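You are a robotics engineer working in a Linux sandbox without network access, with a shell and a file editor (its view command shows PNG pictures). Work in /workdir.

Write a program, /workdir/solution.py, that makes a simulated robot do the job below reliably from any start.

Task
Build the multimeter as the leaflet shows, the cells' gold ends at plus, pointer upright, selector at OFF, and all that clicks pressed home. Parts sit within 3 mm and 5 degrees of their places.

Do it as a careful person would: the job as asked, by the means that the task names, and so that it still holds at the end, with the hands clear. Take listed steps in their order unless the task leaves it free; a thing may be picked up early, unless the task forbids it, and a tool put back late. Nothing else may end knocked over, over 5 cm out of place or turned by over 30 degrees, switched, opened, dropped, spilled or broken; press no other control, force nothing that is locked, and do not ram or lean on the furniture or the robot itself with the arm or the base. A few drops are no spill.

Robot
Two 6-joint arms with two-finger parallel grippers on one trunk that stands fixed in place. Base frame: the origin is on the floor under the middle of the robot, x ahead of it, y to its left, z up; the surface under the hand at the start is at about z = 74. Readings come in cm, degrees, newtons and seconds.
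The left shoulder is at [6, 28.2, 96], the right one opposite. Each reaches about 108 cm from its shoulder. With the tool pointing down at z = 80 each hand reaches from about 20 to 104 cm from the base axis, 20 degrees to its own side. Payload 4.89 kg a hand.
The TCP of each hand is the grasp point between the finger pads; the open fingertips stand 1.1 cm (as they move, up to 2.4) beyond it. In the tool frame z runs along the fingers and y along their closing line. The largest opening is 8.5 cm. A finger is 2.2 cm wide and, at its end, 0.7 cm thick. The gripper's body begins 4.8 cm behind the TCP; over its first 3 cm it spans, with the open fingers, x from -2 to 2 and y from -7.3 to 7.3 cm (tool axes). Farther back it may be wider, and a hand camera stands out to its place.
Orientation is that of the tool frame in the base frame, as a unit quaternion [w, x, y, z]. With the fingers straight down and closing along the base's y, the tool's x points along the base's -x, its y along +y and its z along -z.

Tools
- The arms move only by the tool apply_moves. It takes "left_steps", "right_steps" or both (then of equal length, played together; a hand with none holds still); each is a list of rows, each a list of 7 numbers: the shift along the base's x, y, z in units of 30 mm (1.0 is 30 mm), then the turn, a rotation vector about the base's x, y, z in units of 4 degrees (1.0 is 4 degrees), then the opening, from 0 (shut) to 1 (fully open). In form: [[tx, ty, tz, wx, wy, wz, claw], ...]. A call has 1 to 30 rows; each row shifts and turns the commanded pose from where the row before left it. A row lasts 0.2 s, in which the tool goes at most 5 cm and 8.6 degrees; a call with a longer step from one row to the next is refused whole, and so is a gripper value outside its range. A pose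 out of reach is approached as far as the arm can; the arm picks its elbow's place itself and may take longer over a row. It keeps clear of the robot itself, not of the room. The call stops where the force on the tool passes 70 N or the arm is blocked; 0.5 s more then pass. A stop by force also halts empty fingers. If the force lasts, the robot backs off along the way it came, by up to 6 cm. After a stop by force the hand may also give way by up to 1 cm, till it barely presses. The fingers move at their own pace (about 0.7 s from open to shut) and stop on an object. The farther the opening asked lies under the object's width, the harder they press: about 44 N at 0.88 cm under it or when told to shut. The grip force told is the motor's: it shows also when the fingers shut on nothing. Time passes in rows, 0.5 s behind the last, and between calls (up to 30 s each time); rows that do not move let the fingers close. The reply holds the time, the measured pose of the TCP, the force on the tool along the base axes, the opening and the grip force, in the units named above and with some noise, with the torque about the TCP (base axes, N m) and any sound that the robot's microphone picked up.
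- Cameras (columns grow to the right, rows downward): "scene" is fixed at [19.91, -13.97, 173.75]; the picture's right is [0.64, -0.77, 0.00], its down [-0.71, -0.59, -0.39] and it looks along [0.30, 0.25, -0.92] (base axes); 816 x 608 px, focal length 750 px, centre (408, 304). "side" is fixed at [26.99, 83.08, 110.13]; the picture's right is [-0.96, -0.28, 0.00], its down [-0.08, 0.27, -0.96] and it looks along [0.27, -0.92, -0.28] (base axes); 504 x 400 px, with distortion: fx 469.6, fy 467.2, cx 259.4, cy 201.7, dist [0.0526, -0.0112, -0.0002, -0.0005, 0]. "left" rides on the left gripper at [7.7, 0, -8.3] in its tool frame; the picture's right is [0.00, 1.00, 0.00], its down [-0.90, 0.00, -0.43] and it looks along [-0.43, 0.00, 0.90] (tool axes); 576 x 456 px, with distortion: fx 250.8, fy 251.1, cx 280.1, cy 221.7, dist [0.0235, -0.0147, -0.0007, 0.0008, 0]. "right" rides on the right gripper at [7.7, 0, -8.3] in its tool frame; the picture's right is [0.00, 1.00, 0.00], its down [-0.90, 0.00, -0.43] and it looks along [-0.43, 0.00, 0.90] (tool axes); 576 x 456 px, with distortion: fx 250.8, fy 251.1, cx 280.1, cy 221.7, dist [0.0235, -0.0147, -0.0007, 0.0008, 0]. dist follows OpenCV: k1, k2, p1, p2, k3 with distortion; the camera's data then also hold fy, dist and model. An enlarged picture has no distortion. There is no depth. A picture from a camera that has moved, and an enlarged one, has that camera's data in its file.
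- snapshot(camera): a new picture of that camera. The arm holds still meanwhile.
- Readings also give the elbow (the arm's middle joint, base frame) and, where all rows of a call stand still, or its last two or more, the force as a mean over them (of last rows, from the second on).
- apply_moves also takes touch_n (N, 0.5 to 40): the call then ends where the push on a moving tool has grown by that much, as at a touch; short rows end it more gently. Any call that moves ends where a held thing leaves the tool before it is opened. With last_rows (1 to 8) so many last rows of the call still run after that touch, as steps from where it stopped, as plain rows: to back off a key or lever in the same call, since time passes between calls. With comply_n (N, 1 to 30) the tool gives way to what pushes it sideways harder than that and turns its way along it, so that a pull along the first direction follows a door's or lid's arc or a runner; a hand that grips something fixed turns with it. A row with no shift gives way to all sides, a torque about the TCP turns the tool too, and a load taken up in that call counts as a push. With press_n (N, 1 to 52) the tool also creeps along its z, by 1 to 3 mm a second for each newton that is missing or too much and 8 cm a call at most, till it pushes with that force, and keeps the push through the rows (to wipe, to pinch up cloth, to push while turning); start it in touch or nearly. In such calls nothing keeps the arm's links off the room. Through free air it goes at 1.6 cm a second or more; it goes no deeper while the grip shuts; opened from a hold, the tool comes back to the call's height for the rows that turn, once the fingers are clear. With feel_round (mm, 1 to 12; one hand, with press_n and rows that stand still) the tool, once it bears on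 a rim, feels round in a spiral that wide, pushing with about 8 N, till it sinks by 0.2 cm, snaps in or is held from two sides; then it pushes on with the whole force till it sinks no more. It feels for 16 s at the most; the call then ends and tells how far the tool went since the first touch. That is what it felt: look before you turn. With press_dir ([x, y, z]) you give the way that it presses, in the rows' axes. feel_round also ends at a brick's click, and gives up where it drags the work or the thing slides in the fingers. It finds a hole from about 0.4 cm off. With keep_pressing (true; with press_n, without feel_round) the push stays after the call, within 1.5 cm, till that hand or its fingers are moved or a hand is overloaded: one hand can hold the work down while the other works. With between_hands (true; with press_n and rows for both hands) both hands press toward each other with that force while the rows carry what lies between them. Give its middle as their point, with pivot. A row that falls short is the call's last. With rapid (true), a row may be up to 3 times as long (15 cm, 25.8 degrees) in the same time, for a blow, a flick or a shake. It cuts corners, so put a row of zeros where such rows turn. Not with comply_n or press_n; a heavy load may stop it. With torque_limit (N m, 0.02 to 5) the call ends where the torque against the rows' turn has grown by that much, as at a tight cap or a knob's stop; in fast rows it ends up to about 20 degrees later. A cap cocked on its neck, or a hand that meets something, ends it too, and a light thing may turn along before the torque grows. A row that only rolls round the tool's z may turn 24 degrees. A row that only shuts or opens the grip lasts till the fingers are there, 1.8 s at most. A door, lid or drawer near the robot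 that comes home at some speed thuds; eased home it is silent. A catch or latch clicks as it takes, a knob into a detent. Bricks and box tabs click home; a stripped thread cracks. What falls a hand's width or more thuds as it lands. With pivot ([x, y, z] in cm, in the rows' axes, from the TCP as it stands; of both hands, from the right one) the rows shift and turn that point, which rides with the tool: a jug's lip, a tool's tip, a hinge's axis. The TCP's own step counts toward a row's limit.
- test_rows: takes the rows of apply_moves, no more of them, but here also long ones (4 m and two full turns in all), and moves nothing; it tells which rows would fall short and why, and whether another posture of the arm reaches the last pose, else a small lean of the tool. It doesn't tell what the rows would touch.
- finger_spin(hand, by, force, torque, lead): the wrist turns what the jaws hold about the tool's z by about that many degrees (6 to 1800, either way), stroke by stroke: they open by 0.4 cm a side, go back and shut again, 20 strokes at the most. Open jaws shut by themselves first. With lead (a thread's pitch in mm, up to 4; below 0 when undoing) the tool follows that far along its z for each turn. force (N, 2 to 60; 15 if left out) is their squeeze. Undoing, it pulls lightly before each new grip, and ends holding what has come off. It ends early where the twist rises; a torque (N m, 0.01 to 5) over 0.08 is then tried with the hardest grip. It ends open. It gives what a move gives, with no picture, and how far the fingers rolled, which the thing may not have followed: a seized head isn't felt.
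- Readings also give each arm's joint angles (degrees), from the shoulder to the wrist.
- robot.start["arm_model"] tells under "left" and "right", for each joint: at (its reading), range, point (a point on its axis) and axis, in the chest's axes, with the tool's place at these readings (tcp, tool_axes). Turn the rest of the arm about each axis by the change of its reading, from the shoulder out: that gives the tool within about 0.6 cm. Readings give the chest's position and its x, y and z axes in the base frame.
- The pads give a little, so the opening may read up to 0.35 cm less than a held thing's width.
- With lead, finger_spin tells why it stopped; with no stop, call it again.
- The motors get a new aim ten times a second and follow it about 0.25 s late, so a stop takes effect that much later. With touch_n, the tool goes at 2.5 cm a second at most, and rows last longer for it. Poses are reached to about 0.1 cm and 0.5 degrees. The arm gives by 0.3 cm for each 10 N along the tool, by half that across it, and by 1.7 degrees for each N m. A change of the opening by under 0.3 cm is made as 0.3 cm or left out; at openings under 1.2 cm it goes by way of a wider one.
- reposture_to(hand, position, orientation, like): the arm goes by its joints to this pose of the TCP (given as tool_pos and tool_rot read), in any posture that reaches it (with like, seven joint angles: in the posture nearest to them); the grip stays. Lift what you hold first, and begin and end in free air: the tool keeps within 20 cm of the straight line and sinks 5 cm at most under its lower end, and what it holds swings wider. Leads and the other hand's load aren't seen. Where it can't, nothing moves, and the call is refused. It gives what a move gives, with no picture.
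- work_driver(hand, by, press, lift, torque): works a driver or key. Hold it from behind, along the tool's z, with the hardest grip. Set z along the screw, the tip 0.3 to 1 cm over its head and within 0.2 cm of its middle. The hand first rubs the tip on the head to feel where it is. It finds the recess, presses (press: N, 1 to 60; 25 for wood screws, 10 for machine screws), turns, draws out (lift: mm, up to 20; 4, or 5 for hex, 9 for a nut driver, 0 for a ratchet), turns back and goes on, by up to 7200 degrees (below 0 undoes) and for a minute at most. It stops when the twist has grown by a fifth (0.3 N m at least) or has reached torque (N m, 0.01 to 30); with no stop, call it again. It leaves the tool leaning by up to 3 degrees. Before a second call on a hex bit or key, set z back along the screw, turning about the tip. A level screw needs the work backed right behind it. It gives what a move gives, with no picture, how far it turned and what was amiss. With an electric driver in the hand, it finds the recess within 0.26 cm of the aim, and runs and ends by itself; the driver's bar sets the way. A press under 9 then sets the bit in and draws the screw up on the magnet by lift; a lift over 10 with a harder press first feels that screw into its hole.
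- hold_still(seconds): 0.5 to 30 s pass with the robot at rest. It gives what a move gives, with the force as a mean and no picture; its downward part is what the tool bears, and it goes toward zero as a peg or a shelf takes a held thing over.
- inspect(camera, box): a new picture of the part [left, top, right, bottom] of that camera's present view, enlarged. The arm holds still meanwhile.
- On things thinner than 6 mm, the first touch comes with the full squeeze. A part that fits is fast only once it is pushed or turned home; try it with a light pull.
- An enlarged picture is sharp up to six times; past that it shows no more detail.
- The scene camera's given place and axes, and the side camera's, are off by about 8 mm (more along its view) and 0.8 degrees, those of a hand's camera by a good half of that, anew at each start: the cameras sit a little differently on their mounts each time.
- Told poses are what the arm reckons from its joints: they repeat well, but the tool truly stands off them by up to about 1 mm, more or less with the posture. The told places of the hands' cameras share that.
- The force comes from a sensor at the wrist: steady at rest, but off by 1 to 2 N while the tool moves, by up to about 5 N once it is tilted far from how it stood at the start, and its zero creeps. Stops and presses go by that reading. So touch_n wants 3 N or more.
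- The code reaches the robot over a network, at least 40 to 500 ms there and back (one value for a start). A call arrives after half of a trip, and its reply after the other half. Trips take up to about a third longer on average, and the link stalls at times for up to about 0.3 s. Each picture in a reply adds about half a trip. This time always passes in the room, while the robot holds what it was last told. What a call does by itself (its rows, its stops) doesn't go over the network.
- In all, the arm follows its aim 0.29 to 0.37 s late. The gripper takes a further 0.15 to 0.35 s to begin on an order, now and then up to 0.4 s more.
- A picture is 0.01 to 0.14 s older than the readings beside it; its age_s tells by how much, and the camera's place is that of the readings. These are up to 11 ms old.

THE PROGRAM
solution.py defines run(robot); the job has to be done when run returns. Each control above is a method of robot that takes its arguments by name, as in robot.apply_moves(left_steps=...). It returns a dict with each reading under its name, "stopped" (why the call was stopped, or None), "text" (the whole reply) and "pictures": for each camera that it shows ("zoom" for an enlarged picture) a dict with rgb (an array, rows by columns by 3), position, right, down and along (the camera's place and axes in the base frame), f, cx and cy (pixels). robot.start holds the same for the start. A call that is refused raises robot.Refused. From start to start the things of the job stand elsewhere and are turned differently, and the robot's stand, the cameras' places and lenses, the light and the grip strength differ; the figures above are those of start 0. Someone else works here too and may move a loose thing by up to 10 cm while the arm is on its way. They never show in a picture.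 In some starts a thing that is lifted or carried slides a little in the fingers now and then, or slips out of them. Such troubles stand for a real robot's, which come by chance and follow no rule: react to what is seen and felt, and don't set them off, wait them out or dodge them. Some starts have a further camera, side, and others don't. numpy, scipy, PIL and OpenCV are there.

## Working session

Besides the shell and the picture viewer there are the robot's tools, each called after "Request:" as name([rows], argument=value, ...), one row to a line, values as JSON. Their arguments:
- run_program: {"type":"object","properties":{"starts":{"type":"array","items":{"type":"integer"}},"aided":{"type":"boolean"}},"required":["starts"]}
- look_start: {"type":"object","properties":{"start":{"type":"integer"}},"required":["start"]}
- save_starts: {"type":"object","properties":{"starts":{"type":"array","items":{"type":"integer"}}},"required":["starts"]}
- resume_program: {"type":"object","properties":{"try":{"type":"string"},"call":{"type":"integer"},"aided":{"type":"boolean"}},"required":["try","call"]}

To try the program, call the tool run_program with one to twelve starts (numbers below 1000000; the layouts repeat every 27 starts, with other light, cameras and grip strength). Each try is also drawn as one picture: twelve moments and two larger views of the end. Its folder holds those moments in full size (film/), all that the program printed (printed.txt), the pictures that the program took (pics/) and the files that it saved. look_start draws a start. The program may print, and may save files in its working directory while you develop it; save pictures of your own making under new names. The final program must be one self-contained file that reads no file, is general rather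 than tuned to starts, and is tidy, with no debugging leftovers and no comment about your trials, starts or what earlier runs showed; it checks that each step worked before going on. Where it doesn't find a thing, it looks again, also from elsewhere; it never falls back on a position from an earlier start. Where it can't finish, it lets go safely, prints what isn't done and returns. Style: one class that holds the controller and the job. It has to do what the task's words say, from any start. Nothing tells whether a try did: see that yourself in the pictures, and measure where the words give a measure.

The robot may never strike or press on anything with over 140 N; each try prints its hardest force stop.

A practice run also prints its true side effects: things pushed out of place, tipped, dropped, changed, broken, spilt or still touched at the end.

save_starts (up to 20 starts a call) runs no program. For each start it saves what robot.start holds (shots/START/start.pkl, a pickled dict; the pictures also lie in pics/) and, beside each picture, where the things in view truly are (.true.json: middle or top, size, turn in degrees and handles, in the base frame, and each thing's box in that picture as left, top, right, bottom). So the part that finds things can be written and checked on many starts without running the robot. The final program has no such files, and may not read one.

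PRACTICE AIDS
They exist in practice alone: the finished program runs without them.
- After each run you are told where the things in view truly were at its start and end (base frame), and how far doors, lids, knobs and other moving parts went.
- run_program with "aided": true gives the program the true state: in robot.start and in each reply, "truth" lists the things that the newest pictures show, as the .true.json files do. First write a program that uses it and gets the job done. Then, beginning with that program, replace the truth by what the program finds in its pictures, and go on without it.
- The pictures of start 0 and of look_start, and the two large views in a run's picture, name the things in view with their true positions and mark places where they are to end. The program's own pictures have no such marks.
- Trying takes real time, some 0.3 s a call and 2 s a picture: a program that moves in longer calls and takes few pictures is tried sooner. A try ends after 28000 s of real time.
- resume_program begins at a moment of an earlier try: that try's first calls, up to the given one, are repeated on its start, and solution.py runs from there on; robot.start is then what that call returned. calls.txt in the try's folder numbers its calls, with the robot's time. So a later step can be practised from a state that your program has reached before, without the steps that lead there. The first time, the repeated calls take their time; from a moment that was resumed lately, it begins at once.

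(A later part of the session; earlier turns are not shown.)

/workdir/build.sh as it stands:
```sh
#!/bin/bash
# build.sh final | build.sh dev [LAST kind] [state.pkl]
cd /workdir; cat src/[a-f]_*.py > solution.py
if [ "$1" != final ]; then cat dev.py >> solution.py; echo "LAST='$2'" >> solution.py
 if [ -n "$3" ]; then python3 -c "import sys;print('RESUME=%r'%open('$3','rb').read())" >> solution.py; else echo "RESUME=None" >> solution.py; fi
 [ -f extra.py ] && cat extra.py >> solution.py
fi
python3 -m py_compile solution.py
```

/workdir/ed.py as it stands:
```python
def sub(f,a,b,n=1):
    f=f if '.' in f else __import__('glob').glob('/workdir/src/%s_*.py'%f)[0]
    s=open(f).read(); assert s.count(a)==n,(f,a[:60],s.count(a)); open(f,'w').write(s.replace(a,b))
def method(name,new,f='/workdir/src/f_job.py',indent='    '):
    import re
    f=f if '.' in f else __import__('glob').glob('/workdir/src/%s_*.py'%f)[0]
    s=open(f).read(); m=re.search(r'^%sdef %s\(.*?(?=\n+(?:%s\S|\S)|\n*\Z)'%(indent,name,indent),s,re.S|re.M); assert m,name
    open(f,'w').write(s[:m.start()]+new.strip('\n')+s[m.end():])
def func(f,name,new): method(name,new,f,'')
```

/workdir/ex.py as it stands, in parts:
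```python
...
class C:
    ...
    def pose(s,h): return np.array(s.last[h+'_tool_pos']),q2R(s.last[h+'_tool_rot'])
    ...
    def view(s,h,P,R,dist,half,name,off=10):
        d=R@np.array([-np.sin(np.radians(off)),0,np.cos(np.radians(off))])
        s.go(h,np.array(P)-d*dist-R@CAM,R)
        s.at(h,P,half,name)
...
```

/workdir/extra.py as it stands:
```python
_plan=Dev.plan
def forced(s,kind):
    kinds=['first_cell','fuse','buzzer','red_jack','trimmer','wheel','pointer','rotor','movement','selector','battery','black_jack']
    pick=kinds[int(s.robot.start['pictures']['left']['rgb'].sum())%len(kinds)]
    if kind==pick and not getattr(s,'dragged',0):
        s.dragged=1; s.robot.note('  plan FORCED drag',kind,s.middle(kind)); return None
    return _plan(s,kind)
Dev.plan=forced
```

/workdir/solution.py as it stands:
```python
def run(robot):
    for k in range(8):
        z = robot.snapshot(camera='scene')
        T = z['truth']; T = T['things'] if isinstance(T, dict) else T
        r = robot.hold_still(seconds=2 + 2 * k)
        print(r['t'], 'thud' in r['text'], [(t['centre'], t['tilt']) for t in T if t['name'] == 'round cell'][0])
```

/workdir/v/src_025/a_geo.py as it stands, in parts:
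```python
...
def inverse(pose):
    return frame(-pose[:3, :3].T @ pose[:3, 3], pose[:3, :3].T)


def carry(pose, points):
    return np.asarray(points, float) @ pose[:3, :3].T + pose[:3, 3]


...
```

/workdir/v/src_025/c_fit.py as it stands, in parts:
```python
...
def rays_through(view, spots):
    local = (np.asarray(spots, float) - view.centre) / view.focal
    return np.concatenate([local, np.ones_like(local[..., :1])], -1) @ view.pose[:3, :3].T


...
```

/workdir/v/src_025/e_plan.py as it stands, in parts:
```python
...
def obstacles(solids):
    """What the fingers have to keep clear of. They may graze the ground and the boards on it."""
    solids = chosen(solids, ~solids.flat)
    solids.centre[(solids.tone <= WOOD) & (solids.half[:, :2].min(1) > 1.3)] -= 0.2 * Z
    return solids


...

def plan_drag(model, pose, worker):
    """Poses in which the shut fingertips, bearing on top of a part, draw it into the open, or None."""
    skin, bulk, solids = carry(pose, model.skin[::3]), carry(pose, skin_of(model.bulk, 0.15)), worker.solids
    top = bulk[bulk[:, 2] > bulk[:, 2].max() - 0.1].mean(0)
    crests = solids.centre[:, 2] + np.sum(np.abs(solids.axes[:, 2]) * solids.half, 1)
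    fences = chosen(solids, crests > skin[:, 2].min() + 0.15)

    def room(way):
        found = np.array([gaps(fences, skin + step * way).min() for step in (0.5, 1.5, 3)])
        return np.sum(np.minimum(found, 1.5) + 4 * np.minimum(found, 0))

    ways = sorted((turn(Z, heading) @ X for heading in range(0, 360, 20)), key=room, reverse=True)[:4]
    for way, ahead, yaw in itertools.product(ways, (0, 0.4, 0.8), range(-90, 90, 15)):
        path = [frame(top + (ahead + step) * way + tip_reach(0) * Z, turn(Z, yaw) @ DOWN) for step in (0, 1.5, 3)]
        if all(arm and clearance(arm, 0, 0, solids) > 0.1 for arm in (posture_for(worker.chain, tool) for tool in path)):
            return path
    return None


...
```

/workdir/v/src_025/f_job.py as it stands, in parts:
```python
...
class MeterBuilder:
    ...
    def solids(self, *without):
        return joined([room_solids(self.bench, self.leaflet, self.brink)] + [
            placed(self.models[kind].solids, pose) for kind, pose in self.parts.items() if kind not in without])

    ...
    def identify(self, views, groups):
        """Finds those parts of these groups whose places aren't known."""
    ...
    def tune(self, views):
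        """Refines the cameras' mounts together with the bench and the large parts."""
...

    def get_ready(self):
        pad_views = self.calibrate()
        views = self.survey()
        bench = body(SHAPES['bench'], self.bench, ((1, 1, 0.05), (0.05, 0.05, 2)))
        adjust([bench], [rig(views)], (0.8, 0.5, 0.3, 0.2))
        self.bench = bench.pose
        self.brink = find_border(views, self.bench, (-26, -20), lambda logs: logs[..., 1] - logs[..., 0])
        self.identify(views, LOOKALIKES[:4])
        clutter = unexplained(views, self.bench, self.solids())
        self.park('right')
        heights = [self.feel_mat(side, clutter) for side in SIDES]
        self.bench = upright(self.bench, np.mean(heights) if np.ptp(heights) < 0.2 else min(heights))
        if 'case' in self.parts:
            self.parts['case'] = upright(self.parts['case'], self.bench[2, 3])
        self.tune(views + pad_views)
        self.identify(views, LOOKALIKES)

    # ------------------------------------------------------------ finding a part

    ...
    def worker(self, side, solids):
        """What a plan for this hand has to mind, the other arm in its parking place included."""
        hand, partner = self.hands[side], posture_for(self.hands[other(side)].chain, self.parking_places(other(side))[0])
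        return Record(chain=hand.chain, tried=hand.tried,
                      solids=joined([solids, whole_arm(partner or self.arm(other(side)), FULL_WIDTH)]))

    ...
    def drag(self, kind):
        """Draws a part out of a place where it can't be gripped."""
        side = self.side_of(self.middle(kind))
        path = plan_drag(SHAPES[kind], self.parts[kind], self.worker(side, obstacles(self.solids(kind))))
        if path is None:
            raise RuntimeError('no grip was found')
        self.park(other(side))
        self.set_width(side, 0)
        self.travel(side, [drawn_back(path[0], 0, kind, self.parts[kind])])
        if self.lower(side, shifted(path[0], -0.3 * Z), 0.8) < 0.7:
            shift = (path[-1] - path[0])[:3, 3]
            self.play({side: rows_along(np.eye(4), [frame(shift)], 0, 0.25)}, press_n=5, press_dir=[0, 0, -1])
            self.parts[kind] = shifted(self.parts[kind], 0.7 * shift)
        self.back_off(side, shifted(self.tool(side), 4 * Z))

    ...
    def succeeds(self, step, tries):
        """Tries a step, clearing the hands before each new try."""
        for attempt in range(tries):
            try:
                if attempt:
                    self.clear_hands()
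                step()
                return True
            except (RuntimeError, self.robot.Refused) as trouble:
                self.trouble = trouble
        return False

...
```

```bash
cd /workdir; export OMP_NUM_THREADS=1; rm extra.py; python3 - <<'E'
from ed import *
sub('e','''def plan_drag(model, pose, worker):
    """Poses in which the shut fingertips, bearing on top of a part, draw it into the open, or None."""''','''def plan_drag(model, pose, worker, bench):
    """Poses in which the shut fingertips, bearing on top of a part, draw it into the open on the mat, or None."""''')
sub('e','''        return np.sum(np.minimum(found, 1.5) + 4 * np.minimum(found, 0))
''','''        x, y, _ = carry(inverse(bench), top + 4 * way)
        return np.sum(np.minimum(found, 1.5) + 4 * np.minimum(found, 0)) - 3 * max(abs(x) - 31, abs(y + 3) - 14.5, 0)
''')
sub('f','''self.worker(side, obstacles(self.solids(kind))))
        if path is None:''','''self.worker(side, obstacles(self.solids(kind))), self.bench)
        if path is None:''')
sub('f','''        self.tune(views + pad_views)
        self.identify(views, LOOKALIKES)
''','''        self.tune(views + pad_views)
        self.identify(views, LOOKALIKES)
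        self.order_cells()
''')
sub('f','''    def get_ready(self):
''','''    def order_cells(self):
        """The cell nearer the table's edge goes in first, before it can roll off."""
        cells = [kind for kind in self.parts if kind.endswith('cell')]
        poses = sorted((self.parts[kind] for kind in cells), key=lambda pose: (inverse(self.bench) @ pose)[1, 3])
        self.parts.update(zip(sorted(cells), poses))

    def get_ready(self):
''')
E
cat src/a_geo.py src/b_kit.py
```

```text
"""Builds the multimeter kit with two arms. Lengths are in cm, angles in degrees."""
import functools
import itertools
import re
from types import SimpleNamespace as Record

import cv2
import numpy as np
from scipy.spatial.transform import Rotation

X, Y, Z = np.eye(3)


# ---------------------------------------------------------------- rigid motions

def turn(axis, angle):
    return Rotation.from_rotvec(np.radians(angle) * np.asarray(axis, float)).as_matrix()


def frame(place=(0, 0, 0), axes=np.eye(3)):
    pose = np.eye(4)
    pose[:3, :3], pose[:3, 3] = axes, place
    return pose


def inverse(pose):
    return frame(-pose[:3, :3].T @ pose[:3, 3], pose[:3, :3].T)


def carry(pose, points):
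    return np.asarray(points, float) @ pose[:3, :3].T + pose[:3, 3]


def shifted(pose, shift):
    return frame(pose[:3, 3] + shift, pose[:3, :3])


def turned(pose, spin, about):
    return frame(about + spin @ (pose[:3, 3] - about), Rotation.from_matrix(spin @ pose[:3, :3]).as_matrix())


def unit(vectors):
    return vectors / (np.linalg.norm(vectors, axis=-1, keepdims=True) + 1e-12)


def rotation_vector(axes):
    return np.degrees(Rotation.from_matrix(axes).as_rotvec())


def turn_between(one, other):
    return np.linalg.norm(rotation_vector(one[:3, :3] @ other[:3, :3].T))


def angle_between(a, b):
    return np.degrees(np.arccos(np.clip(np.sum(unit(a) * unit(b), -1), -1, 1)))


def swing(a, b):
    """The shortest turn that takes direction a to direction b."""
    axis = np.cross(a, b)
    if np.linalg.norm(axis) < 1e-6:
        axis = np.cross(a, X if abs(a[0]) < 0.7 else Y)
    return turn(unit(axis), angle_between(a, b))


# ---------------------------------------------------------------- shapes

def box(tone, x, y, z, bevel=0.0, flat=False):
    """A block over three ranges; a number stands for a range about zero. Flat ones are print."""
    ranges = np.array([(-r / 2, r / 2) if np.isscalar(r) else sorted(r) for r in (x, y, z)], float)
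    return Record(tone=tone, round=False, centre=ranges.mean(1), half=np.ptp(ranges, axis=1) / 2,
                  axes=np.eye(3), bevel=bevel * np.ones(3), flat=flat)


def rod(tone, diameter, span, at=(0, 0), bevel=0.0, flat=False, along=Z):
    """A cylinder that spans a range along z (placed at x, y) or along x (placed at y, z)."""
    axes = np.eye(3) if along[2] else np.array([Y, Z, X]).T
    half = np.array([diameter / 2, diameter / 2, abs(span[1] - span[0]) / 2])
    return Record(tone=tone, round=True, centre=axes @ [*at, np.mean(span)], half=half,
                  axes=axes, bevel=bevel * np.ones(3), flat=flat)


def walls(tone, length, width, thick, z, at=(0, 0), bevel=0.0):
    x, y = at
    return [wall for s in (-1, 1) for wall in (
        box(tone, (x - length / 2, x + length / 2), (y + s * width / 2, y + s * (width / 2 - thick)), z, bevel),
        box(tone, (x + s * length / 2, x + s * (length / 2 - thick)), (y - width / 2, y + width / 2), z, bevel))]


def stack(solids):
    return Record(**{key: np.array([getattr(s, key) for s in solids]) for key in vars(solids[0])})


def placed(solids, pose):
    return Record(**{**vars(solids), 'centre': carry(pose, solids.centre), 'axes': pose[:3, :3] @ solids.axes})


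def joined(groups):
    return Record(**{key: np.concatenate([getattr(g, key) for g in groups]) for key in vars(groups[0])})


def chosen(group, which):
    return Record(**{key: value[which] for key, value in vars(group).items()})


def gaps(solids, points):
    """Signed distances, solids by points."""
    axes = solids.axes.transpose(0, 2, 1)
    local = np.abs(axes.astype('f4') @ points.T.astype('f4') - (axes @ solids.centre[..., None]).astype('f4'))
    curved = solids.round
    local[curved, 0] = np.hypot(local[curved, 0], local[curved, 1])
    local[curved, 1] = -9
    over = local - solids.half[..., None].astype('f4')
    return np.sqrt(np.sum(np.maximum(over, 0) ** 2, 1)) + np.minimum(over.max(1), 0)


def nearby(solids, point, reach):
    return chosen(solids, ~solids.flat & (gaps(solids, point[None])[:, 0] < reach))


def depths(solids, eye, rays):
    """How many ray lengths from the eye each solid begins (solids by rays), inf for a miss."""
    axes, half = solids.axes.transpose(0, 2, 1), solids.half[..., None].astype('f4')
    start = (axes @ (eye - solids.centre)[..., None]).astype('f4')
    way = axes.astype('f4') @ rays.T.astype('f4')
    way[np.abs(way) < 1e-7] = 1e-7
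    middle, reach = -start / way, half / np.abs(way)
    curved = solids.round
    if curved.any():
        s, w = start[curved, :2], way[curved, :2]
        square = np.sum(w * w, 1)
        room = (half[curved, 0] ** 2 - (s[:, 0] * w[:, 1] - s[:, 1] * w[:, 0]) ** 2 / square) / square
        middle[curved, :2] = (-np.sum(s * w, 1) / square)[:, None]
        reach[curved, :2] = np.where(room > 0, np.sqrt(np.abs(room)), -1)[:, None]
    near, far = (middle - reach).max(1), (middle + reach).min(1)
    return np.where((near < far) & (near > 0), near, np.inf)


def spaced(half, step):
    count = max(1, int(round(2 * half / step)))
    return ((np.arange(count) + 0.5) / count * 2 - 1) * half


def edges_of(solid, step):
    """Edge samples: point on the core under the bevel, tangent, the two faces' normals, bevel, and
    whether it is a cylinder's flank, whose outline depends on the eye."""
    rows, half = [], solid.half
    if solid.round:
        bevel = solid.bevel[0]
        for a in np.radians(spaced(180, min(20, np.degrees(step / half[0])))):
            out = np.array([np.cos(a), np.sin(a), 0])
            rows += [(out * (half[0] - bevel) + s * Z * (half[2] - bevel), np.cross(Z, out), out, s * Z, bevel, 0)
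                     for s in (-1, 1)]
        if not solid.flat:
            rows += [(z * Z, s * Z, X, -X, half[0], 1) for z in spaced(half[2] - bevel, step) for s in (-1, 1)]
    else:
        for (t, a, b), sa, sb in itertools.product(((X, Y, Z), (Y, Z, X), (Z, X, Y)), (-1, 1), (-1, 1)):
            bevel, length = solid.bevel @ t, half @ t - max(solid.bevel @ a, solid.bevel @ b)
            corner = (sa * a + sb * b) * (half - bevel)
            if length > 0.04:
                rows += [(corner + u * t, t, sa * a, sb * b, bevel, 0) for u in spaced(length, step)]
    core, tangent, one, two, radius, flank = (np.array(column) for column in zip(*rows))
    axes = solid.axes.T
    return Record(core=core @ axes + solid.centre, tangent=tangent @ axes, one=one @ axes, two=two @ axes,
                  radius=radius, flank=flank > 0, tone=np.full(len(rows), solid.tone))


def skin_of(solid, step):
    """Points all over a solid's surface."""
    lines = [np.linspace(-h, h, int(np.ceil(2 * h / step)) + 1) for h in solid.half]
    points = np.stack(np.meshgrid(*lines), -1).reshape(-1, 3)
    points = points[(np.abs(points) > solid.half - 1e-6).any(1)]
    if solid.round:
        points[:, :2] = unit(points[:, :2]) * np.abs(points[:, :2]).max(1, keepdims=True)
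    return points @ solid.axes.T + solid.centre


def shape(solids, step=0.12):
    """A thing's model: its solids, the edges that show on it and points on its surface."""
    group, shown = stack(solids), []
    for number, solid in enumerate(solids):
        edge = edges_of(solid, step)
        if solid.flat:
            thin = solid.axes[:, np.argmin(solid.half)]
            outward = thin * np.sign(thin @ solid.centre)
            edge = chosen(edge, np.maximum(edge.one @ outward, edge.two @ outward) > 0.9)
            edge.one = edge.two = np.tile(outward, (len(edge.core), 1))
        elif len(solids) > 1:
            others = chosen(group, (np.arange(len(solids)) != number) & ~group.flat)
            sharp = edge.core + edge.radius[:, None] * (edge.one + edge.two)
            alike = (others.tone == solid.tone)[:, None]
            above, beside, under = (gaps(others, sharp + 0.02 * way) < 0 for way in
                                    (edge.one + edge.two, edge.one - edge.two, edge.two - edge.one))
            edge = chosen(edge, edge.flank | ~(above | (beside | under) & alike).any(0))
        shown.append(edge)
    return completed(group, joined(shown), np.concatenate([skin_of(s, 2 * step) for s in solids if not s.flat]))


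def completed(solids, edges, skin):
    middle, bulk = (skin.min(0) + skin.max(0)) / 2, np.argmax(solids.half.prod(1) * ~solids.flat)
    return Record(solids=solids, edges=edges, skin=skin, middle=middle, bulk=chosen(solids, bulk),
                  radius=float(np.linalg.norm(skin - middle, axis=1).max()))


def merged(pieces):
    """One model made of several, each at its pose."""
    edges = [Record(**{**vars(model.edges), 'core': carry(pose, model.edges.core),
                       **{key: getattr(model.edges, key) @ pose[:3, :3].T for key in ('tangent', 'one', 'two')}})
             for model, pose in pieces]
    return completed(joined([placed(model.solids, pose) for model, pose in pieces]), joined(edges),
                     np.concatenate([carry(pose, model.skin) for model, pose in pieces]))


# ---------------------------------------------------------------- the kit and the bench

MAT, TABLE, WOOD, RED, BLUE, GOLD, ORANGE, GREEN, WHITE, STEEL, GREY, SLATE, DARK, BLACK = range(14)
PAIR = (-1, 1)


def around(middle, width):
    return middle - width / 2, middle + width / 2


def disc(tone, diameter, z, at=(0, 0)):
    return rod(tone, diameter, around(z, 0.01), at, flat=True)


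def cradle(tone, x, y, gap, width, bed, top):
    """A U-shaped holder for something that lies along x."""
    return [box(tone, around(x, 0.42), around(y, gap), (0.1, bed), 0.03)] + [
        box(tone, around(x, 0.6), (y + s * gap / 2, y + s * width / 2), (0.1, top), 0.04) for s in PAIR]


def case_solids():
    solids = [box(DARK, 12.3, 17.0, (0.01, 0.4))] + walls(DARK, 12.4, 17.1, 0.2, (0.01, 1.0))
    solids += walls(DARK, 5.4, 2.3, 0.24, (0.1, 1.0), (0, -4.52)) + walls(DARK, 4.16, 2.56, 0.24, (0.1, 0.9), (0, 4.6))
    solids += [box(STEEL, around(x, 0.2), around(-6.85, 0.9), (0.1, 1.9)) for x in (-5.39, 0, 5.39)]
    for s in PAIR:
        solids += [box(DARK, 12.1, around(2.755 * s, 0.22), (0.1, 0.9))]
        for at, shoulder, top in (((4.7 * s, 0), 1.18, 1.9), ((4.4 * s, 6.6), 2.18, 2.9)):
            solids += [rod(DARK, 0.8, (0.1, shoulder), at, 0.02), rod(DARK, 0.41, (0.1, top), at, 0.14)]
        for x in (0.8, 4.6):
            solids += cradle(DARK, s * x, -6.85, 1.52, 2.12, 0.64, 1.57)
    return solids


def board_solids():
    solids = [box(GREEN, 10.4, 4.2, (0, 0.31), 0.02), rod(STEEL, 0.6, (0.1, 3.3), (-0.3, 0), 0.15),
              rod(WHITE, 1.93, (0.1, 0.71), (-3.1, -1.0)), disc(GREEN, 1.48, 0.71, (-3.1, -1.0))]
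    solids += walls(WHITE, 1.93, 1.93, 0.22, (0.1, 0.71), (2.7, 0))
    solids += [disc(GOLD, 0.26, 0.31, (1.55 * np.sin(a) - 0.3, 1.55 * np.cos(a))) for a in np.radians(range(0, 360, 20))]
    return solids + [part for x in (-4.65, -2.25) for part in cradle(STEEL, x, 1.2, 0.7, 1.32, 0.7, 1.05)]


def bench_solids():
    """The mat with its wooden holders, and the tray, peg board and spools beside it."""
    solids = [box(MAT, 66, (-19.5, 13.5), (-0.9, 0), 0.15), box(WOOD, around(-25.5, 6.5), (-7.4, 5.3), (-0.1, 0.33)),
              box(WOOD, (-28.1, -12.95), around(-14, 3.14), (-0.1, 0.35)),
              box(WOOD, (10.3, 27.55), around(-15.5, 2.74), (-0.1, 0.35)),
              box(WOOD, (35.7, 56), (-9.7, -1.9), (-0.9, -0.45))]
    solids += walls(WOOD, 20.3, 22, 0.45, (-0.9, 2.65), (45.85, 9.1))
    for s in PAIR:
        solids += [box(WOOD, around(2.5 * s - 25.5, 0.8), (-7.2, 5.2), (-0.8, 1.28), 0.08),
                   rod(WOOD, 1.8, (0.1, 1.2), (23.5 + 2.5 * s, -15.5)), rod(WOOD, 1.6, (-0.8, 3.3), (42.9 + 3.9 * s, -6.3)),
                   rod(ORANGE, 5.1, (-0.9, -0.65), (41.9 + 3.9 * s, -16.1)), rod(STEEL, 4.3, (-0.8, 3.6), (41.9 + 3.9 * s, -16.1)),
                   rod(ORANGE, 5.1, (3.5, 3.8), (41.9 + 3.9 * s, -16.1))]
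        solids += cradle(WOOD, 15.05 + 1.2 * s, -15.5, 0.72, 1.26, 0.8, 1.15)
        for x in (-25, -16):
            solids += cradle(WOOD, x + 1.6 * s, -14, 1.52, 2.08, 0.89, 1.64)
    return solids


def jack_solids(tone):
    return [rod(tone, 1.4, (0.7, 1.9), bevel=0.08), rod(GOLD, 0.77, (0, 1.0), bevel=0.12), disc(BLACK, 0.42, 1.9)]


def room_solids(bench, leaflet, brink):
    """All that stands fixed: the bench, its table, the walls, a cloth, the leaning leaflet, the robot's
    trunk, and the floor that shows beyond the table's brink."""
    ground = stack([box(MAT, 66, (-19.5, 13.5), (-6, -0.01)), box(TABLE, 160, (-24, 50), (-6, -0.9)),
                    box(WHITE, (61.5, 70), 160, (-6, 120)), box(WHITE, 200, (42, 50), (-6, 120)),
                    rod(BLUE, 21, (-1, 3.5), (-35, 27))])
    return joined([placed(SHAPES['bench'].solids, bench), placed(ground, bench),
                   placed(stack([box(WHITE, 80, (0, 12), (0, 31))]), leaflet @ frame(axes=turn(X, -30))),
                   placed(stack([box(GREY, 160, (-30, 0.3), around(bench[2, 3] - brink[2, 3] - 0.87, 0.02), flat=True)]), brink),
                   stack([box(DARK, (-20, 16), 120, (70, 80)), rod(DARK, 7, (80, 170), (-9, 0))])])


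CELL = shape([rod(BLUE, 1.45, (-2.5, 1.0), bevel=0.03), rod(GOLD, 1.45, (1.0, 2.38), bevel=0.03),
              rod(STEEL, 0.56, (2.0, 2.5), bevel=0.03)])
SHAPES = dict(
    case=shape(case_solids(), 0.25),
    first_cell=CELL, second_cell=CELL,
    movement=shape([box(GREY, 3.6, 1.98, (0, 1.6), 0.08), rod(GOLD, 0.4, (1.0, 2.68), (0, -0.4), 0.1)]
                   + [box(ORANGE, 1.78, around(0.99 * s, 0.01), (0.42, 1.2), flat=True) for s in PAIR]),
    battery=shape([box(RED, 4.8, 1.7, (0, 2.6), 0.1)], 0.15),
    board=shape(board_solids(), 0.15),
    trimmer=shape([box(BLUE, 1.4, 1.4, (0, 1.3), 0.06), rod(STEEL, 0.6, (1.0, 2.98), bevel=0.14)], 0.1),
    buzzer=shape([rod(BLACK, 1.4, (0, 1.4), bevel=0.08), disc(STEEL, 0.25, 1.4)], 0.1),
    fuse=shape([rod(WHITE, 0.56, (-1.5, 1.5))] + [rod(STEEL, 0.6, (s, 1.58 * s), bevel=0.03) for s in PAIR], 0.1),
    rotor=shape([rod(WHITE, 2.46, (0, 1.2))] + [disc(BLACK, 0.65, z) for z in (-0.001, 1.2)]),
    scale=shape([box(WHITE, 10.4, 4.4, (0, 0.25), 0.02), disc(BLACK, 0.64, 0.25, (0, -1.4))]
                + [disc(BLACK, 0.5, 0.25, (4.4 * s, 1.0)) for s in PAIR], 0.15),
    pointer=shape([rod(RED, 1.3, (0, 0.9), bevel=0.03), box(RED, 0.15, (0, 3.3), (0.16, 0.29)), disc(RED, 0.46, -0.001)], 0.1),
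    panel=shape([box(BLACK, 11.7, 5.2, (0, 3.2), 0.03), disc(RED, 1.92, 3.2, (4.6, 1.3)), disc(BLACK, 1.92, 3.2, (4.6, -1.3))]
                + [disc(BLACK, 0.72, 3.2, (x, 0)) for x in (-0.3, 2.7)], 0.2),
    window=shape(walls(GREY, 11.7, 5.2, 0.24, (0, 4.38), bevel=0.02) + [box(GREY, 11.3, 4.8, (4.1, 4.3))], 0.25),
    cover=shape([box(DARK, 11.7, 5.2, (0, 3.2), 0.03), box(DARK, 4.7, 1.2, (1.0, 4.3), 0.08)], 0.2),
    red_jack=shape(jack_solids(RED), 0.1),
    black_jack=shape(jack_solids(BLACK), 0.1),
    wheel=shape([rod(GOLD, 1.7, (0, 1.4), bevel=0.1), disc(GOLD, 0.68, -0.001)], 0.1),
    selector=shape([rod(SLATE, 3.4, (0, 1.1), bevel=0.08), box(SLATE, 0.9, 3.15, (0.5, 2.12), 0.08),
                    box(WHITE, 0.21, (0.3, 1.5), around(2.12, 0.01), flat=True)]),
    bench=shape(bench_solids(), 0.5))


# ---------------------------------------------------------------- the gripper

FULL_WIDTH = 8.53
DOWN = turn(Y, 180)
CAMERA = np.array([7.7, 0, -8.3])


def tip_reach(width):
    """How far the fingertips stand beyond the TCP at this opening."""
    return np.sqrt(5.749 ** 2 - (width / 2 - 0.57) ** 2) - 3.35


def pad_solids(width):
    tip = tip_reach(width)
    return [box(tone, 2.2, (s * (width / 2 + a), s * (width / 2 + b)), (tip - 3.75, tip), (0, 0.5, 0))
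            for s in PAIR for tone, a, b in ((BLACK, 0, 0.155), (GREY, 0.155, 0.655))]


def gripper_solids(width):
    tip, inner = tip_reach(width), width / 2
    solids = pad_solids(width)
    for s in PAIR:
        solids += [box(BLACK, 1.6, (s * (inner + 0.6), s * (inner + 1.3)), (tip - 4.5, tip - 0.6)),
                   box(BLACK, 2.8, (s * (inner + 0.4), s * (inner + 2.6)), (tip - 6.0, tip - 3.4))]
    return solids + [box(BLACK, 4, 2 * (4.9 + 0.28 * width), (-8.5, -4.6)), rod(BLACK, 8.4, (-24, -6.5)),
                     box(BLACK, (-5.6, 0), 4, (-12.5, -8.3))]


def camera_solid():
    return box(BLACK, (5.6, 10.6), 4.4, (-13, -7.4))
```

```bash
cd /workdir; cat src/c_fit.py; cat src/[a-f]_*.py > v/all.py; python3 - <<'E'
import ast,re
src=open('/workdir/v/all.py').read(); tree=ast.parse(src)
names=[n.name for n in ast.walk(tree) if isinstance(n,ast.FunctionDef)]+[t.id for n in tree.body if isinstance(n,ast.Assign) for tt in n.targets for t in ast.walk(tt) if isinstance(t,ast.Name)]
print('unused',[n for n in names if len(re.findall(r'\b%s\b'%n,src))<2])
print('long',sum(len(l)>120 for l in src.split('\n')),max(map(len,src.split('\n'))))
E
python3 -m pyflakes v/all.py
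```

```text
# ---------------------------------------------------------------- fitting models to pictures

FINE = (0.14, 0.1, 0.07, 0.05, 0.04)


def pixels(view, points):
    local = (points - view.pose[:3, 3]) @ view.pose[:3, :3]
    return local[..., :2] / np.maximum(local[..., 2:], 1e-3) * view.focal + view.centre


def rays_through(view, spots):
    local = (np.asarray(spots, float) - view.centre) / view.focal
    return np.concatenate([local, np.ones_like(local[..., :1])], -1) @ view.pose[:3, :3].T


def within(view, spots, margin=2):
    return ((spots > margin) & (spots < np.array(view.image.shape[1::-1]) - 1 - margin)).all(-1)


def sample(image, spots):
    flat = spots.reshape(len(spots), -1, 2).astype('f4')
    values = cv2.remap(image, flat, None, cv2.INTER_LINEAR, borderMode=cv2.BORDER_REPLICATE)
    return values.reshape(spots.shape[:-1] + image.shape[2:])


def outline(model, pose, view, screens):
    """The model's edges as this view sees them: points, the directions across and along them, and
    their tones. Screens are other solids that may hide them."""
    edge, eye = model.edges, carry(inverse(pose), view.pose[:3, 3])
    sight = unit(eye - edge.core)
    first, second = np.sum(edge.one * sight, 1), np.sum(edge.two * sight, 1)
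    across = unit(np.cross(edge.tangent, sight))
    across[(np.sum(across * (edge.one + edge.two), 1) < 0) & ~edge.flank] *= -1
    rim = (first * second < 0) | edge.flank
    points = edge.core + edge.radius[:, None] * np.where(rim[:, None], across, unit(edge.one + edge.two))
    keep = ((np.maximum(first, second) > 0.05) | edge.flank) & (np.abs(np.sum(edge.tangent * sight, 1)) < 0.97)
    seen = Record(points=carry(pose, points), across=across @ pose[:3, :3].T, along=edge.tangent @ pose[:3, :3].T,
                  rim=rim, print=np.sum(edge.one * edge.two, 1) > 0.9, tone=edge.tone)
    seen = chosen(seen, keep & within(view, pixels(view, seen.points), 4))
    eye = view.pose[:3, 3]
    own = placed(chosen(model.solids, ~model.solids.flat), pose)
    rays = seen.points + 0.04 * seen.across * seen.rim[:, None] - eye
    clear = depths(own, eye, rays).min(0) > 1 - 0.12 / np.linalg.norm(rays, axis=1)
    if screens is not None and len(screens.half):
        for side in (-0.06, 0.06):
            rays = seen.points + side * seen.across - eye
            clear &= depths(screens, eye, rays).min(0) > 1 - 0.25 / np.linalg.norm(rays, axis=1)
    return chosen(seen, clear)


def edge_offsets(view, seen, window):
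    """How far across each model edge the picture's edge lies, and how distinct that is (0 to 1)."""
    pixel = np.median((seen.points - view.pose[:3, 3]) @ view.pose[:3, 2]) / view.focal
    window = max(window, 2.5 * pixel)
    step = max(0.8 * pixel, window / 14)
    offsets = np.arange(-np.ceil(window / step) - 2, np.ceil(window / step) + 3) * step
    points = (seen.points[:, None, None] + offsets[:, None, None] * seen.across[:, None, None]
              + np.array([-2, 0, 2])[:, None] * pixel * seen.along[:, None, None])
    colours = sample(view.image, pixels(view, points)).mean(2)
    contrast = np.linalg.norm(colours[:, 2:] - colours[:, :-2], axis=2)
    left, middle, right = contrast[:, :-2], contrast[:, 1:-1], contrast[:, 2:]
    offsets = offsets[2:-2]
    strength = middle / (colours[:, 2:-2].mean(2) + 25)
    merit = np.sqrt(strength) * np.exp(-(offsets / window) ** 2) * ((middle >= left) & (middle > right))
    best = np.arange(len(merit)), merit.argmax(1)
    between = 0.5 * (right - left)[best] / np.maximum((2 * middle - left - right)[best], 1e-6)
    distinct = np.clip((strength[best] - 0.035) / 0.15, 0, 1) * (merit[best] > 0)
    return offsets[best[1]] + np.clip(between, -0.5, 0.5) * step, distinct, pixel


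def nudged(pose, change, about):
    """The pose after a small shift and a small turn (radians) about a point, in the base's axes."""
    return shifted(turned(pose, Rotation.from_rotvec(change[3:]).as_matrix(), about), change[:3])


def robust_solve(rows, offsets, weights, scale, stiffness, pull):
    """Least squares that plays down outliers, with springs that pull the unknowns toward given values."""
    change = np.zeros(rows.shape[1])
    for spread in (3 * scale, 2 * scale, scale, scale):
        trust = weights / (1 + ((offsets - rows @ change) / spread) ** 2) ** 2 / (3 * scale) ** 2
        change = np.linalg.solve(rows.T @ (rows * trust[:, None]) + stiffness,
                                 rows.T @ (offsets * trust) + stiffness @ pull)
    return change


def slides(view, seen, reach, count):
    """The shifts across the line of sight that lay these edges best on the picture's edges."""
    if len(seen.points) < 3:
        return []
    spots = pixels(view, seen.points)
    normals = unit(pixels(view, seen.points + 0.01 * seen.across) - spots)
    depth = np.median((seen.points - view.pose[:3, 3]) @ view.pose[:3, 2])
    radius = reach * view.focal / depth
    step = max(1.5, radius / 20)
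    image = np.log(cv2.GaussianBlur(view.image, (0, 0), 0.6 * step) + 25)
    line = np.arange(-radius, radius + step, step)
    shifts = np.stack(np.meshgrid(line, line), -1).reshape(-1, 1, 2)
    few = slice(None, None, 1 + len(spots) // 250)
    ahead, behind = (sample(image, spots[few] + s * step * normals[few] + shifts) for s in PAIR)
    merit = np.minimum(np.linalg.norm(ahead - behind, axis=2), 0.5).mean(1)
    merit *= 1 - 0.1 * np.sum(shifts[:, 0] ** 2, 1) / radius ** 2
    merit = merit.reshape(len(line), -1).astype('f4')
    peaks = np.flatnonzero(merit >= cv2.dilate(merit, np.ones((3, 3), 'u1')))
    best = peaks[np.argsort(-merit.flat[peaks])[:count]]
    return list(shifts[best, 0] @ view.pose[:3, :2].T * depth / view.focal)


def body(model, pose, give=(5, 60), axes=np.eye(3)):
    """A model to be fitted. Give tells how far it may be off, in cm and degrees along the given axes."""
    shift, spin = (np.ones(3) * amount for amount in give)
    stiffness = np.zeros((6, 6))
    stiffness[:3, :3] = axes / shift ** 2 @ axes.T
    stiffness[3:, 3:] = axes / np.radians(spin) ** 2 @ axes.T
    return Record(model=model, pose=pose, expected=pose, stiffness=stiffness, match=0.0, count=0)


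def rig(views, give=(0.001, 0.001)):
    """Views whose cameras are off by the same unknown amount. Each may carry fixed bodies as marks."""
    return Record(views=[Record(**vars(view)) for view in views], offset=np.eye(4),
                  stiffness=np.diag(np.repeat([give[0], np.radians(give[1])], 3) ** -2.0))


def adjust(bodies, rigs, windows, screens=None):
    """Fits bodies and cameras together to the edges in the pictures, in ever narrower windows.
    Each body's match is then the share of its edges that the pictures show where they should be;
    its support weighs those shown against those missing, marks and holes most."""
    size = 6 * (len(bodies) + len(rigs))
    for window in windows:
        rows, offsets, weights, hits = [np.zeros((0, size))], [[]], [[]], [[np.zeros((2, 0))] for _ in bodies]
        middles = [carry(b.pose, b.model.middle) for b in bodies]
        solids = [placed(chosen(b.model.solids, ~b.model.solids.flat), b.pose) for b in bodies]
        for r, cameras in enumerate(rigs, len(bodies)):
            for view in cameras.views:
                for k, thing in enumerate(bodies + getattr(view, 'marks', [])):
                    others = [s for j, s in enumerate(solids) if j != k] + [view.hand] + [screens] * (screens is not None)
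                    seen = outline(thing.model, thing.pose, view, joined(others) if k < len(bodies) else None)
                    if len(seen.points) < 3:
                        continue
                    offset, distinct, pixel = edge_offsets(view, seen, window if k < len(bodies) else min(window, 0.15))
                    row = np.zeros((len(offset), size))
                    lever = np.cross(seen.points - view.pose[:3, 3], seen.across)
                    row[:, 6 * r:6 * r + 6] = -np.hstack([seen.across @ view.pose[:3, :3], lever @ view.pose[:3, :3]])
                    if k < len(bodies):
                        row[:, 6 * k:6 * k + 6] = np.hstack([seen.across, np.cross(seen.points - middles[k], seen.across)])
                        hit = (np.abs(offset) < 0.025 + 0.6 * pixel) & (distinct > 0.1)
                        hits[k].append(np.array([hit, seen.print])[:, seen.rim | seen.print])
                    rows.append(row)
                    offsets.append(offset)
                    weights.append(distinct * np.where(seen.rim | seen.print, 1, 0.3) / (1 + (pixel / 0.03) ** 2))
        stiffness, pull = np.zeros((size, size)), []
        for k, item in enumerate(bodies + rigs):
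            stiffness[6 * k:6 * k + 6, 6 * k:6 * k + 6] = item.stiffness
        for thing, middle in zip(bodies, middles):
            pull += [carry(thing.expected, thing.model.middle) - middle,
                     np.radians(rotation_vector(thing.expected[:3, :3] @ thing.pose[:3, :3].T))]
        for cameras in rigs:
            pull += [-cameras.offset[:3, 3], -np.radians(rotation_vector(cameras.offset[:3, :3]))]
        change = robust_solve(np.vstack(rows), np.concatenate(offsets), np.concatenate(weights), max(window / 3, 0.012),
                              stiffness, np.concatenate(pull)).reshape(-1, 6)
        for thing, middle, step, found in zip(bodies, middles, change, hits):
            hit, printed = np.hstack(found)
            thing.pose, thing.count = nudged(thing.pose, step, middle), len(hit)
            thing.match, thing.support = hit.sum() / (len(hit) + 3), np.sum((hit - 0.4) * (1 + 2 * printed))
        for cameras, step in zip(rigs, change[len(bodies):]):
            step = nudged(np.eye(4), step, np.zeros(3))
            cameras.offset = cameras.offset @ step
            for view in cameras.views:
                view.pose = view.pose @ step


def lock_on(thing, view, screens, reach):
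    """The best of several fits of a body to one view, begun where it is and at the likeliest shifts."""
    seen, fits = outline(thing.model, thing.pose, view, joined([screens, view.hand])), []
    for shift in [0 * Z] + slides(view, seen, reach, 3):
        fits.append(Record(**{**vars(thing), 'pose': shifted(thing.pose, shift)}))
        adjust(fits[-1:], [rig([view])], FINE, screens)
    return max(fits, key=lambda fit: fit.match)


def fit_together(base, thing, views):
    """Fits a base and a thing on or over it to two cameras' views, the second of which may be a little off."""
    def attempt(base, thing, views, windows):
        bodies = [Record(**vars(base)), Record(**vars(thing))]
        adjust(bodies, [rig(views[:1]), rig(views[1:], (0.1, 0.3))], windows)
        return bodies

    plain = attempt(base, thing, views, (0.2,) + FINE)
    cover = placed(chosen(thing.model.solids, ~thing.model.solids.flat), thing.pose)
    first, second = (lock_on(base, view, cover, 2.0) for view in views)
    change = first.pose @ inverse(second.pose)
    views = [views[0], Record(**{**vars(views[1]), 'pose': change @ views[1].pose})]
    under = placed(chosen(base.model.solids, ~base.model.solids.flat), first.pose)
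    tries = [attempt(first, lock_on(thing, view, under, 0.8), views, FINE) for view in views]
    return max([plain] + tries, key=lambda bodies: sum(one.match for one in bodies) + 0.03 * (bodies is plain))


def agreement(model, pose, views):
    """The mean distinctness of the picture's edges right where the model has its edges."""
    marks = []
    for view in views:
        seen = outline(model, pose, view, None)
        offset, distinct, pixel = edge_offsets(view, seen, 0.04)
        marks.append(distinct * np.exp(-(offset / (0.01 + 0.5 * pixel)) ** 2))
    return np.concatenate(marks).mean()


def mount_from_pads(views):
    """How a hand's camera sits off its told place, from pictures of its own finger pads."""
    best = None
    for depth in np.linspace(-1.2, 1.2, 9):
        pads, first = views[0].marks[0], Record(**{**vars(views[0]), 'pose': views[0].pose @ frame(depth * Z)})
        start = frame(depth * Z - slides(first, outline(pads.model, pads.pose, first, None), 1.2, 1)[0] @ first.pose[:3, :3])
        cameras = rig(views, (0.5, 0.7))
        for view in cameras.views:
            view.pose = view.pose @ start
        adjust([], [cameras], (0.15, 0.1, 0.07, 0.05, 0.04, 0.03))
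        merit = np.mean([agreement(view.marks[0].model, view.marks[0].pose, [view]) for view in cameras.views])
        if best is None or merit > best[0]:
            best = merit, start @ cameras.offset
    return best[1]
unused ['rays_through', 'run', '__init__']
long 47 139
python3.13: No module named pyflakes
```

```bash
cd /workdir; export OMP_NUM_THREADS=1; python3 - <<'E'
from ed import *
sub('c','''def rays_through(view, spots):
    local = (np.asarray(spots, float) - view.centre) / view.focal
    return np.concatenate([local, np.ones_like(local[..., :1])], -1) @ view.pose[:3, :3].T


''','')
sub('f','except (RuntimeError, self.robot.Refused) as trouble:','except (RuntimeError, ValueError, self.robot.Refused) as trouble:')
E
./build.sh dev second_cell; tail -3 solution.py
```

```text
    except Exception: DEV.robot.note(traceback.format_exc()); print(traceback.format_exc()[-600:])
LAST='second_cell'
RESUME=None
```

Request:
run_program(starts=[25,52,79,106], aided=true)

```text
start 25: the program ran to its end; ended at 325 s after 125 calls; force stops 0; side effects: none; picture: runs/029_start25/film.png
truly, at the start (base frame, cm): meter case middle [49.1, -1.0, 76.3], turned -90.0 degrees; block battery middle [43.4, 15.6, 76.2], turned 172.0 degrees; switch rotor middle [61.7, -6.4, 75.5], turned -9.0 degrees; scale plate middle [51.8, 24.5, 76.3], turned -90.0 degrees; round cell middle [27.9, 24.0, 75.2], turned -138.0 degrees; round cell middle [31.9, 14.6, 75.6], turned 101.0 degrees; battery cover middle [58.6, 15.0, 77.0], turned -95.0 degrees; range board middle [44.4, 24.5, 77.8], turned -90.0 degrees; meter fuse middle [38.4, -19.8, 75.2], turned -55.0 degrees; buzzer middle [34.2, 2.5, 75.6], turned -165.0 degrees; zero trimmer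 middle [37.5, -26.1, 75.6], turned 171.0 degrees; range panel middle [48.1, -16.0, 76.5], turned -93.0 degrees; range selector middle [61.9, -26.3, 75.9], turned 143.0 degrees; zero wheel middle [36.8, -7.5, 75.6], turned 85.0 degrees; red jack middle [47.9, -26.7, 75.6], turned -44.0 degrees; black jack middle [39.1, -31.0, 75.6], turned 33.0 degrees
truly, at the end (base frame, cm): meter case middle [49.1, -1.1, 76.3], turned -90.0 degrees; block battery middle [43.4, 15.6, 76.2], turned 172.0 degrees; switch rotor middle [61.7, -6.4, 75.5], turned -9.0 degrees; scale plate middle [51.8, 24.5, 76.3], turned -90.0 degrees; round cell middle [42.3, 1.6, 76.4], turned -90.0 degrees; round cell middle [42.3, -3.8, 76.4], turned -90.0 degrees; battery cover middle [58.6, 15.0, 77.0], turned -95.0 degrees; range board middle [44.4, 24.5, 77.8], turned -90.0 degrees; meter fuse middle [38.4, -19.8, 75.2], turned -55.0 degrees; buzzer middle [34.2, 2.5, 75.6], turned -165.0 degrees; zero trimmer middle [37.5, -26.1, 75.6], turned 171.0 degrees; range panel middle [48.1, -16.0, 76.5], turned -93.0 degrees; range selector middle [61.9, -26.3, 75.9], turned 143.0 degrees; zero wheel middle [36.8, -7.5, 75.6], turned 85.0 degrees; red jack middle [48.0, -26.6, 75.6], turned 34.0 degrees; black jack middle [39.0, -30.9, 75.6], turned 109.0 degrees

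start 52: the program ran to its end; ended at 275 s after 123 calls; force stops 0; side effects: none; picture: runs/029_start52/film.png
truly, at the start (base frame, cm): meter case middle [49.1, -1.0, 76.3], turned -90.0 degrees; block battery middle [43.4, 15.6, 76.2], turned 172.0 degrees; switch rotor middle [61.7, -6.4, 75.5], turned -9.0 degrees; scale plate middle [51.8, 24.5, 76.3], turned -90.0 degrees; round cell middle [27.9, 24.0, 75.2], turned -138.0 degrees; round cell middle [31.9, 14.6, 75.6], turned 101.0 degrees; battery cover middle [58.6, 15.0, 77.0], turned -95.0 degrees; range board middle [44.4, 24.5, 77.8], turned -90.0 degrees; meter fuse middle [38.4, -19.8, 75.2], turned -55.0 degrees; buzzer middle [34.2, 2.5, 75.6], turned -165.0 degrees; zero trimmer middle [37.5, -26.1, 75.6], turned 171.0 degrees; range panel middle [48.1, -16.0, 76.5], turned -93.0 degrees; range selector middle [61.9, -26.3, 75.9], turned 143.0 degrees; zero wheel middle [36.8, -7.5, 75.6], turned 85.0 degrees; red jack middle [47.9, -26.7, 75.6], turned -44.0 degrees; black jack middle [39.0, -31.0, 75.6], turned 33.0 degrees
truly, at the end (base frame, cm): meter case middle [49.1, -1.0, 76.3], turned -90.0 degrees; block battery middle [43.4, 15.6, 76.2], turned 172.0 degrees; switch rotor middle [61.7, -6.4, 75.5], turned -9.0 degrees; scale plate middle [51.8, 24.5, 76.3], turned -90.0 degrees; round cell middle [42.3, 1.6, 76.4], turned -90.0 degrees; round cell middle [42.3, -3.8, 76.4], turned -90.0 degrees; battery cover middle [58.6, 15.0, 77.0], turned -95.0 degrees; range board middle [44.4, 24.5, 77.8], turned -90.0 degrees; meter fuse middle [38.4, -19.8, 75.2], turned -55.0 degrees; buzzer middle [34.2, 2.5, 75.6], turned -165.0 degrees; zero trimmer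 middle [37.5, -26.1, 75.6], turned 171.0 degrees; range panel middle [48.1, -16.0, 76.5], turned -93.0 degrees; range selector middle [61.9, -26.3, 75.9], turned 143.0 degrees; zero wheel middle [36.8, -7.5, 75.6], turned 85.0 degrees; red jack middle [48.0, -26.6, 75.6], turned 34.0 degrees; black jack middle [39.0, -30.9, 75.6], turned 109.0 degrees

start 79: the program ran to its end; ended at 295 s after 121 calls; force stops 0; side effects: none; picture: runs/029_start79/film.png
truly, at the start (base frame, cm): meter case middle [49.1, -1.0, 76.3], turned -90.0 degrees; block battery middle [43.4, 15.6, 76.2], turned 172.0 degrees; switch rotor middle [61.7, -6.4, 75.5], turned -9.0 degrees; scale plate middle [51.8, 24.5, 76.3], turned -90.0 degrees; round cell middle [27.9, 24.0, 75.2], turned -138.0 degrees; round cell middle [31.9, 14.6, 75.6], turned 101.0 degrees; battery cover middle [58.6, 15.0, 77.0], turned -95.0 degrees; range board middle [44.4, 24.5, 77.8], turned -90.0 degrees; meter fuse middle [38.4, -19.8, 75.2], turned -55.0 degrees; buzzer middle [34.2, 2.5, 75.6], turned -165.0 degrees; zero trimmer middle [37.5, -26.1, 75.6], turned 171.0 degrees; range panel middle [48.1, -16.0, 76.5], turned -93.0 degrees; range selector middle [61.9, -26.3, 75.9], turned 143.0 degrees; zero wheel middle [36.8, -7.5, 75.6], turned 85.0 degrees; red jack middle [47.9, -26.7, 75.6], turned -44.0 degrees; black jack middle [39.0, -31.0, 75.6], turned 33.0 degrees
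truly, at the end (base frame, cm): meter case middle [49.1, -1.1, 76.3], turned -90.0 degrees; block battery middle [43.4, 15.6, 76.2], turned 172.0 degrees; switch rotor middle [61.7, -6.4, 75.5], turned -9.0 degrees; scale plate middle [51.8, 24.5, 76.3], turned -90.0 degrees; round cell middle [42.2, 1.6, 76.4], turned -90.0 degrees; round cell middle [42.3, -3.8, 76.4], turned -90.0 degrees; battery cover middle [58.6, 15.0, 77.0], turned -95.0 degrees; range board middle [44.4, 24.5, 77.8], turned -90.0 degrees; meter fuse middle [38.4, -19.8, 75.2], turned -55.0 degrees; buzzer middle [34.2, 2.5, 75.6], turned -165.0 degrees; zero trimmer middle [37.5, -26.1, 75.6], turned 171.0 degrees; range panel middle [48.1, -16.0, 76.5], turned -93.0 degrees; range selector middle [61.9, -26.3, 75.9], turned 143.0 degrees; zero wheel middle [36.8, -7.5, 75.6], turned 85.0 degrees; red jack middle [48.0, -26.6, 75.6], turned 34.0 degrees; black jack middle [39.0, -30.9, 75.6], turned 109.0 degrees

start 106: the program ran to its end; ended at 300 s after 131 calls; force stops 0; side effects: none; picture: runs/029_start106/film.png
truly, at the start (base frame, cm): meter case middle [49.1, -1.0, 76.3], turned -90.0 degrees; block battery middle [43.4, 15.6, 76.2], turned 172.0 degrees; switch rotor middle [61.7, -6.4, 75.5], turned -9.0 degrees; scale plate middle [51.8, 24.5, 76.3], turned -90.0 degrees; round cell middle [27.9, 24.0, 75.2], turned -138.0 degrees; round cell middle [31.9, 14.6, 75.6], turned 101.0 degrees; battery cover middle [58.6, 15.0, 77.0], turned -95.0 degrees; range board middle [44.4, 24.5, 77.8], turned -90.0 degrees; meter fuse middle [38.4, -19.8, 75.2], turned -55.0 degrees; buzzer middle [34.2, 2.5, 75.6], turned -165.0 degrees; zero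 trimmer middle [37.5, -26.1, 75.6], turned 171.0 degrees; range panel middle [48.1, -16.0, 76.5], turned -93.0 degrees; range selector middle [61.9, -26.3, 75.9], turned 143.0 degrees; zero wheel middle [36.8, -7.5, 75.6], turned 85.0 degrees; red jack middle [47.9, -26.7, 75.6], turned -44.0 degrees; black jack middle [39.0, -31.0, 75.6], turned 33.0 degrees
truly, at the end (base frame, cm): meter case middle [49.1, -1.1, 76.3], turned -90.0 degrees; block battery middle [43.4, 15.6, 76.2], turned 172.0 degrees; switch rotor middle [61.7, -6.4, 75.5], turned -9.0 degrees; scale plate middle [51.8, 24.5, 76.3], turned -90.0 degrees; round cell middle [42.2, 1.6, 76.4], turned -90.0 degrees; round cell middle [42.3, -3.8, 76.4], turned -90.0 degrees; battery cover middle [58.6, 15.0, 77.0], turned -95.0 degrees; range board middle [44.4, 24.5, 77.8], turned -90.0 degrees; meter fuse middle [38.4, -19.8, 75.2], turned -55.0 degrees; buzzer middle [34.2, 2.5, 75.6], turned -165.0 degrees; zero trimmer middle [37.5, -26.1, 75.6], turned 171.0 degrees; range panel middle [48.1, -16.0, 76.5], turned -93.0 degrees; range selector middle [61.9, -26.3, 75.9], turned 143.0 degrees; zero wheel middle [36.8, -7.5, 75.6], turned 85.0 degrees; red jack middle [48.0, -26.6, 75.6], turned 34.0 degrees; black jack middle [39.0, -30.9, 75.6], turned 109.0 degrees
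```

```bash
cd /workdir; ./build.sh final; cp -r src v/src_030; cp solution.py v/final_030.py; tail -8 solution.py; grep -c "" solution.py; grep -n "open(\|pickle\|truth\|imwrite" solution.py; python3 -c "print([s%27 for s in (295,552,813,1084,1359,1642,1913,2161,2435,2706,2977,3251)])"; ls runs/029_start25 | grep -v "pkl\|jpg"
```

```text
        if len(self.seated) < len(SEATS):
            print(f'Not done, because {self.trouble}:', ', '.join(kind for kind in SEATS if kind not in self.seated))
        if self.bench is not None:
            self.succeeds(self.withdraw, 3)


def run(robot):
    MeterBuilder(robot).build()
2000
[25, 12, 3, 4, 9, 22, 23, 1, 5, 6, 7, 11]
calls.txt
film
film.png
log.txt
pics
printed.txt
solution.py
```

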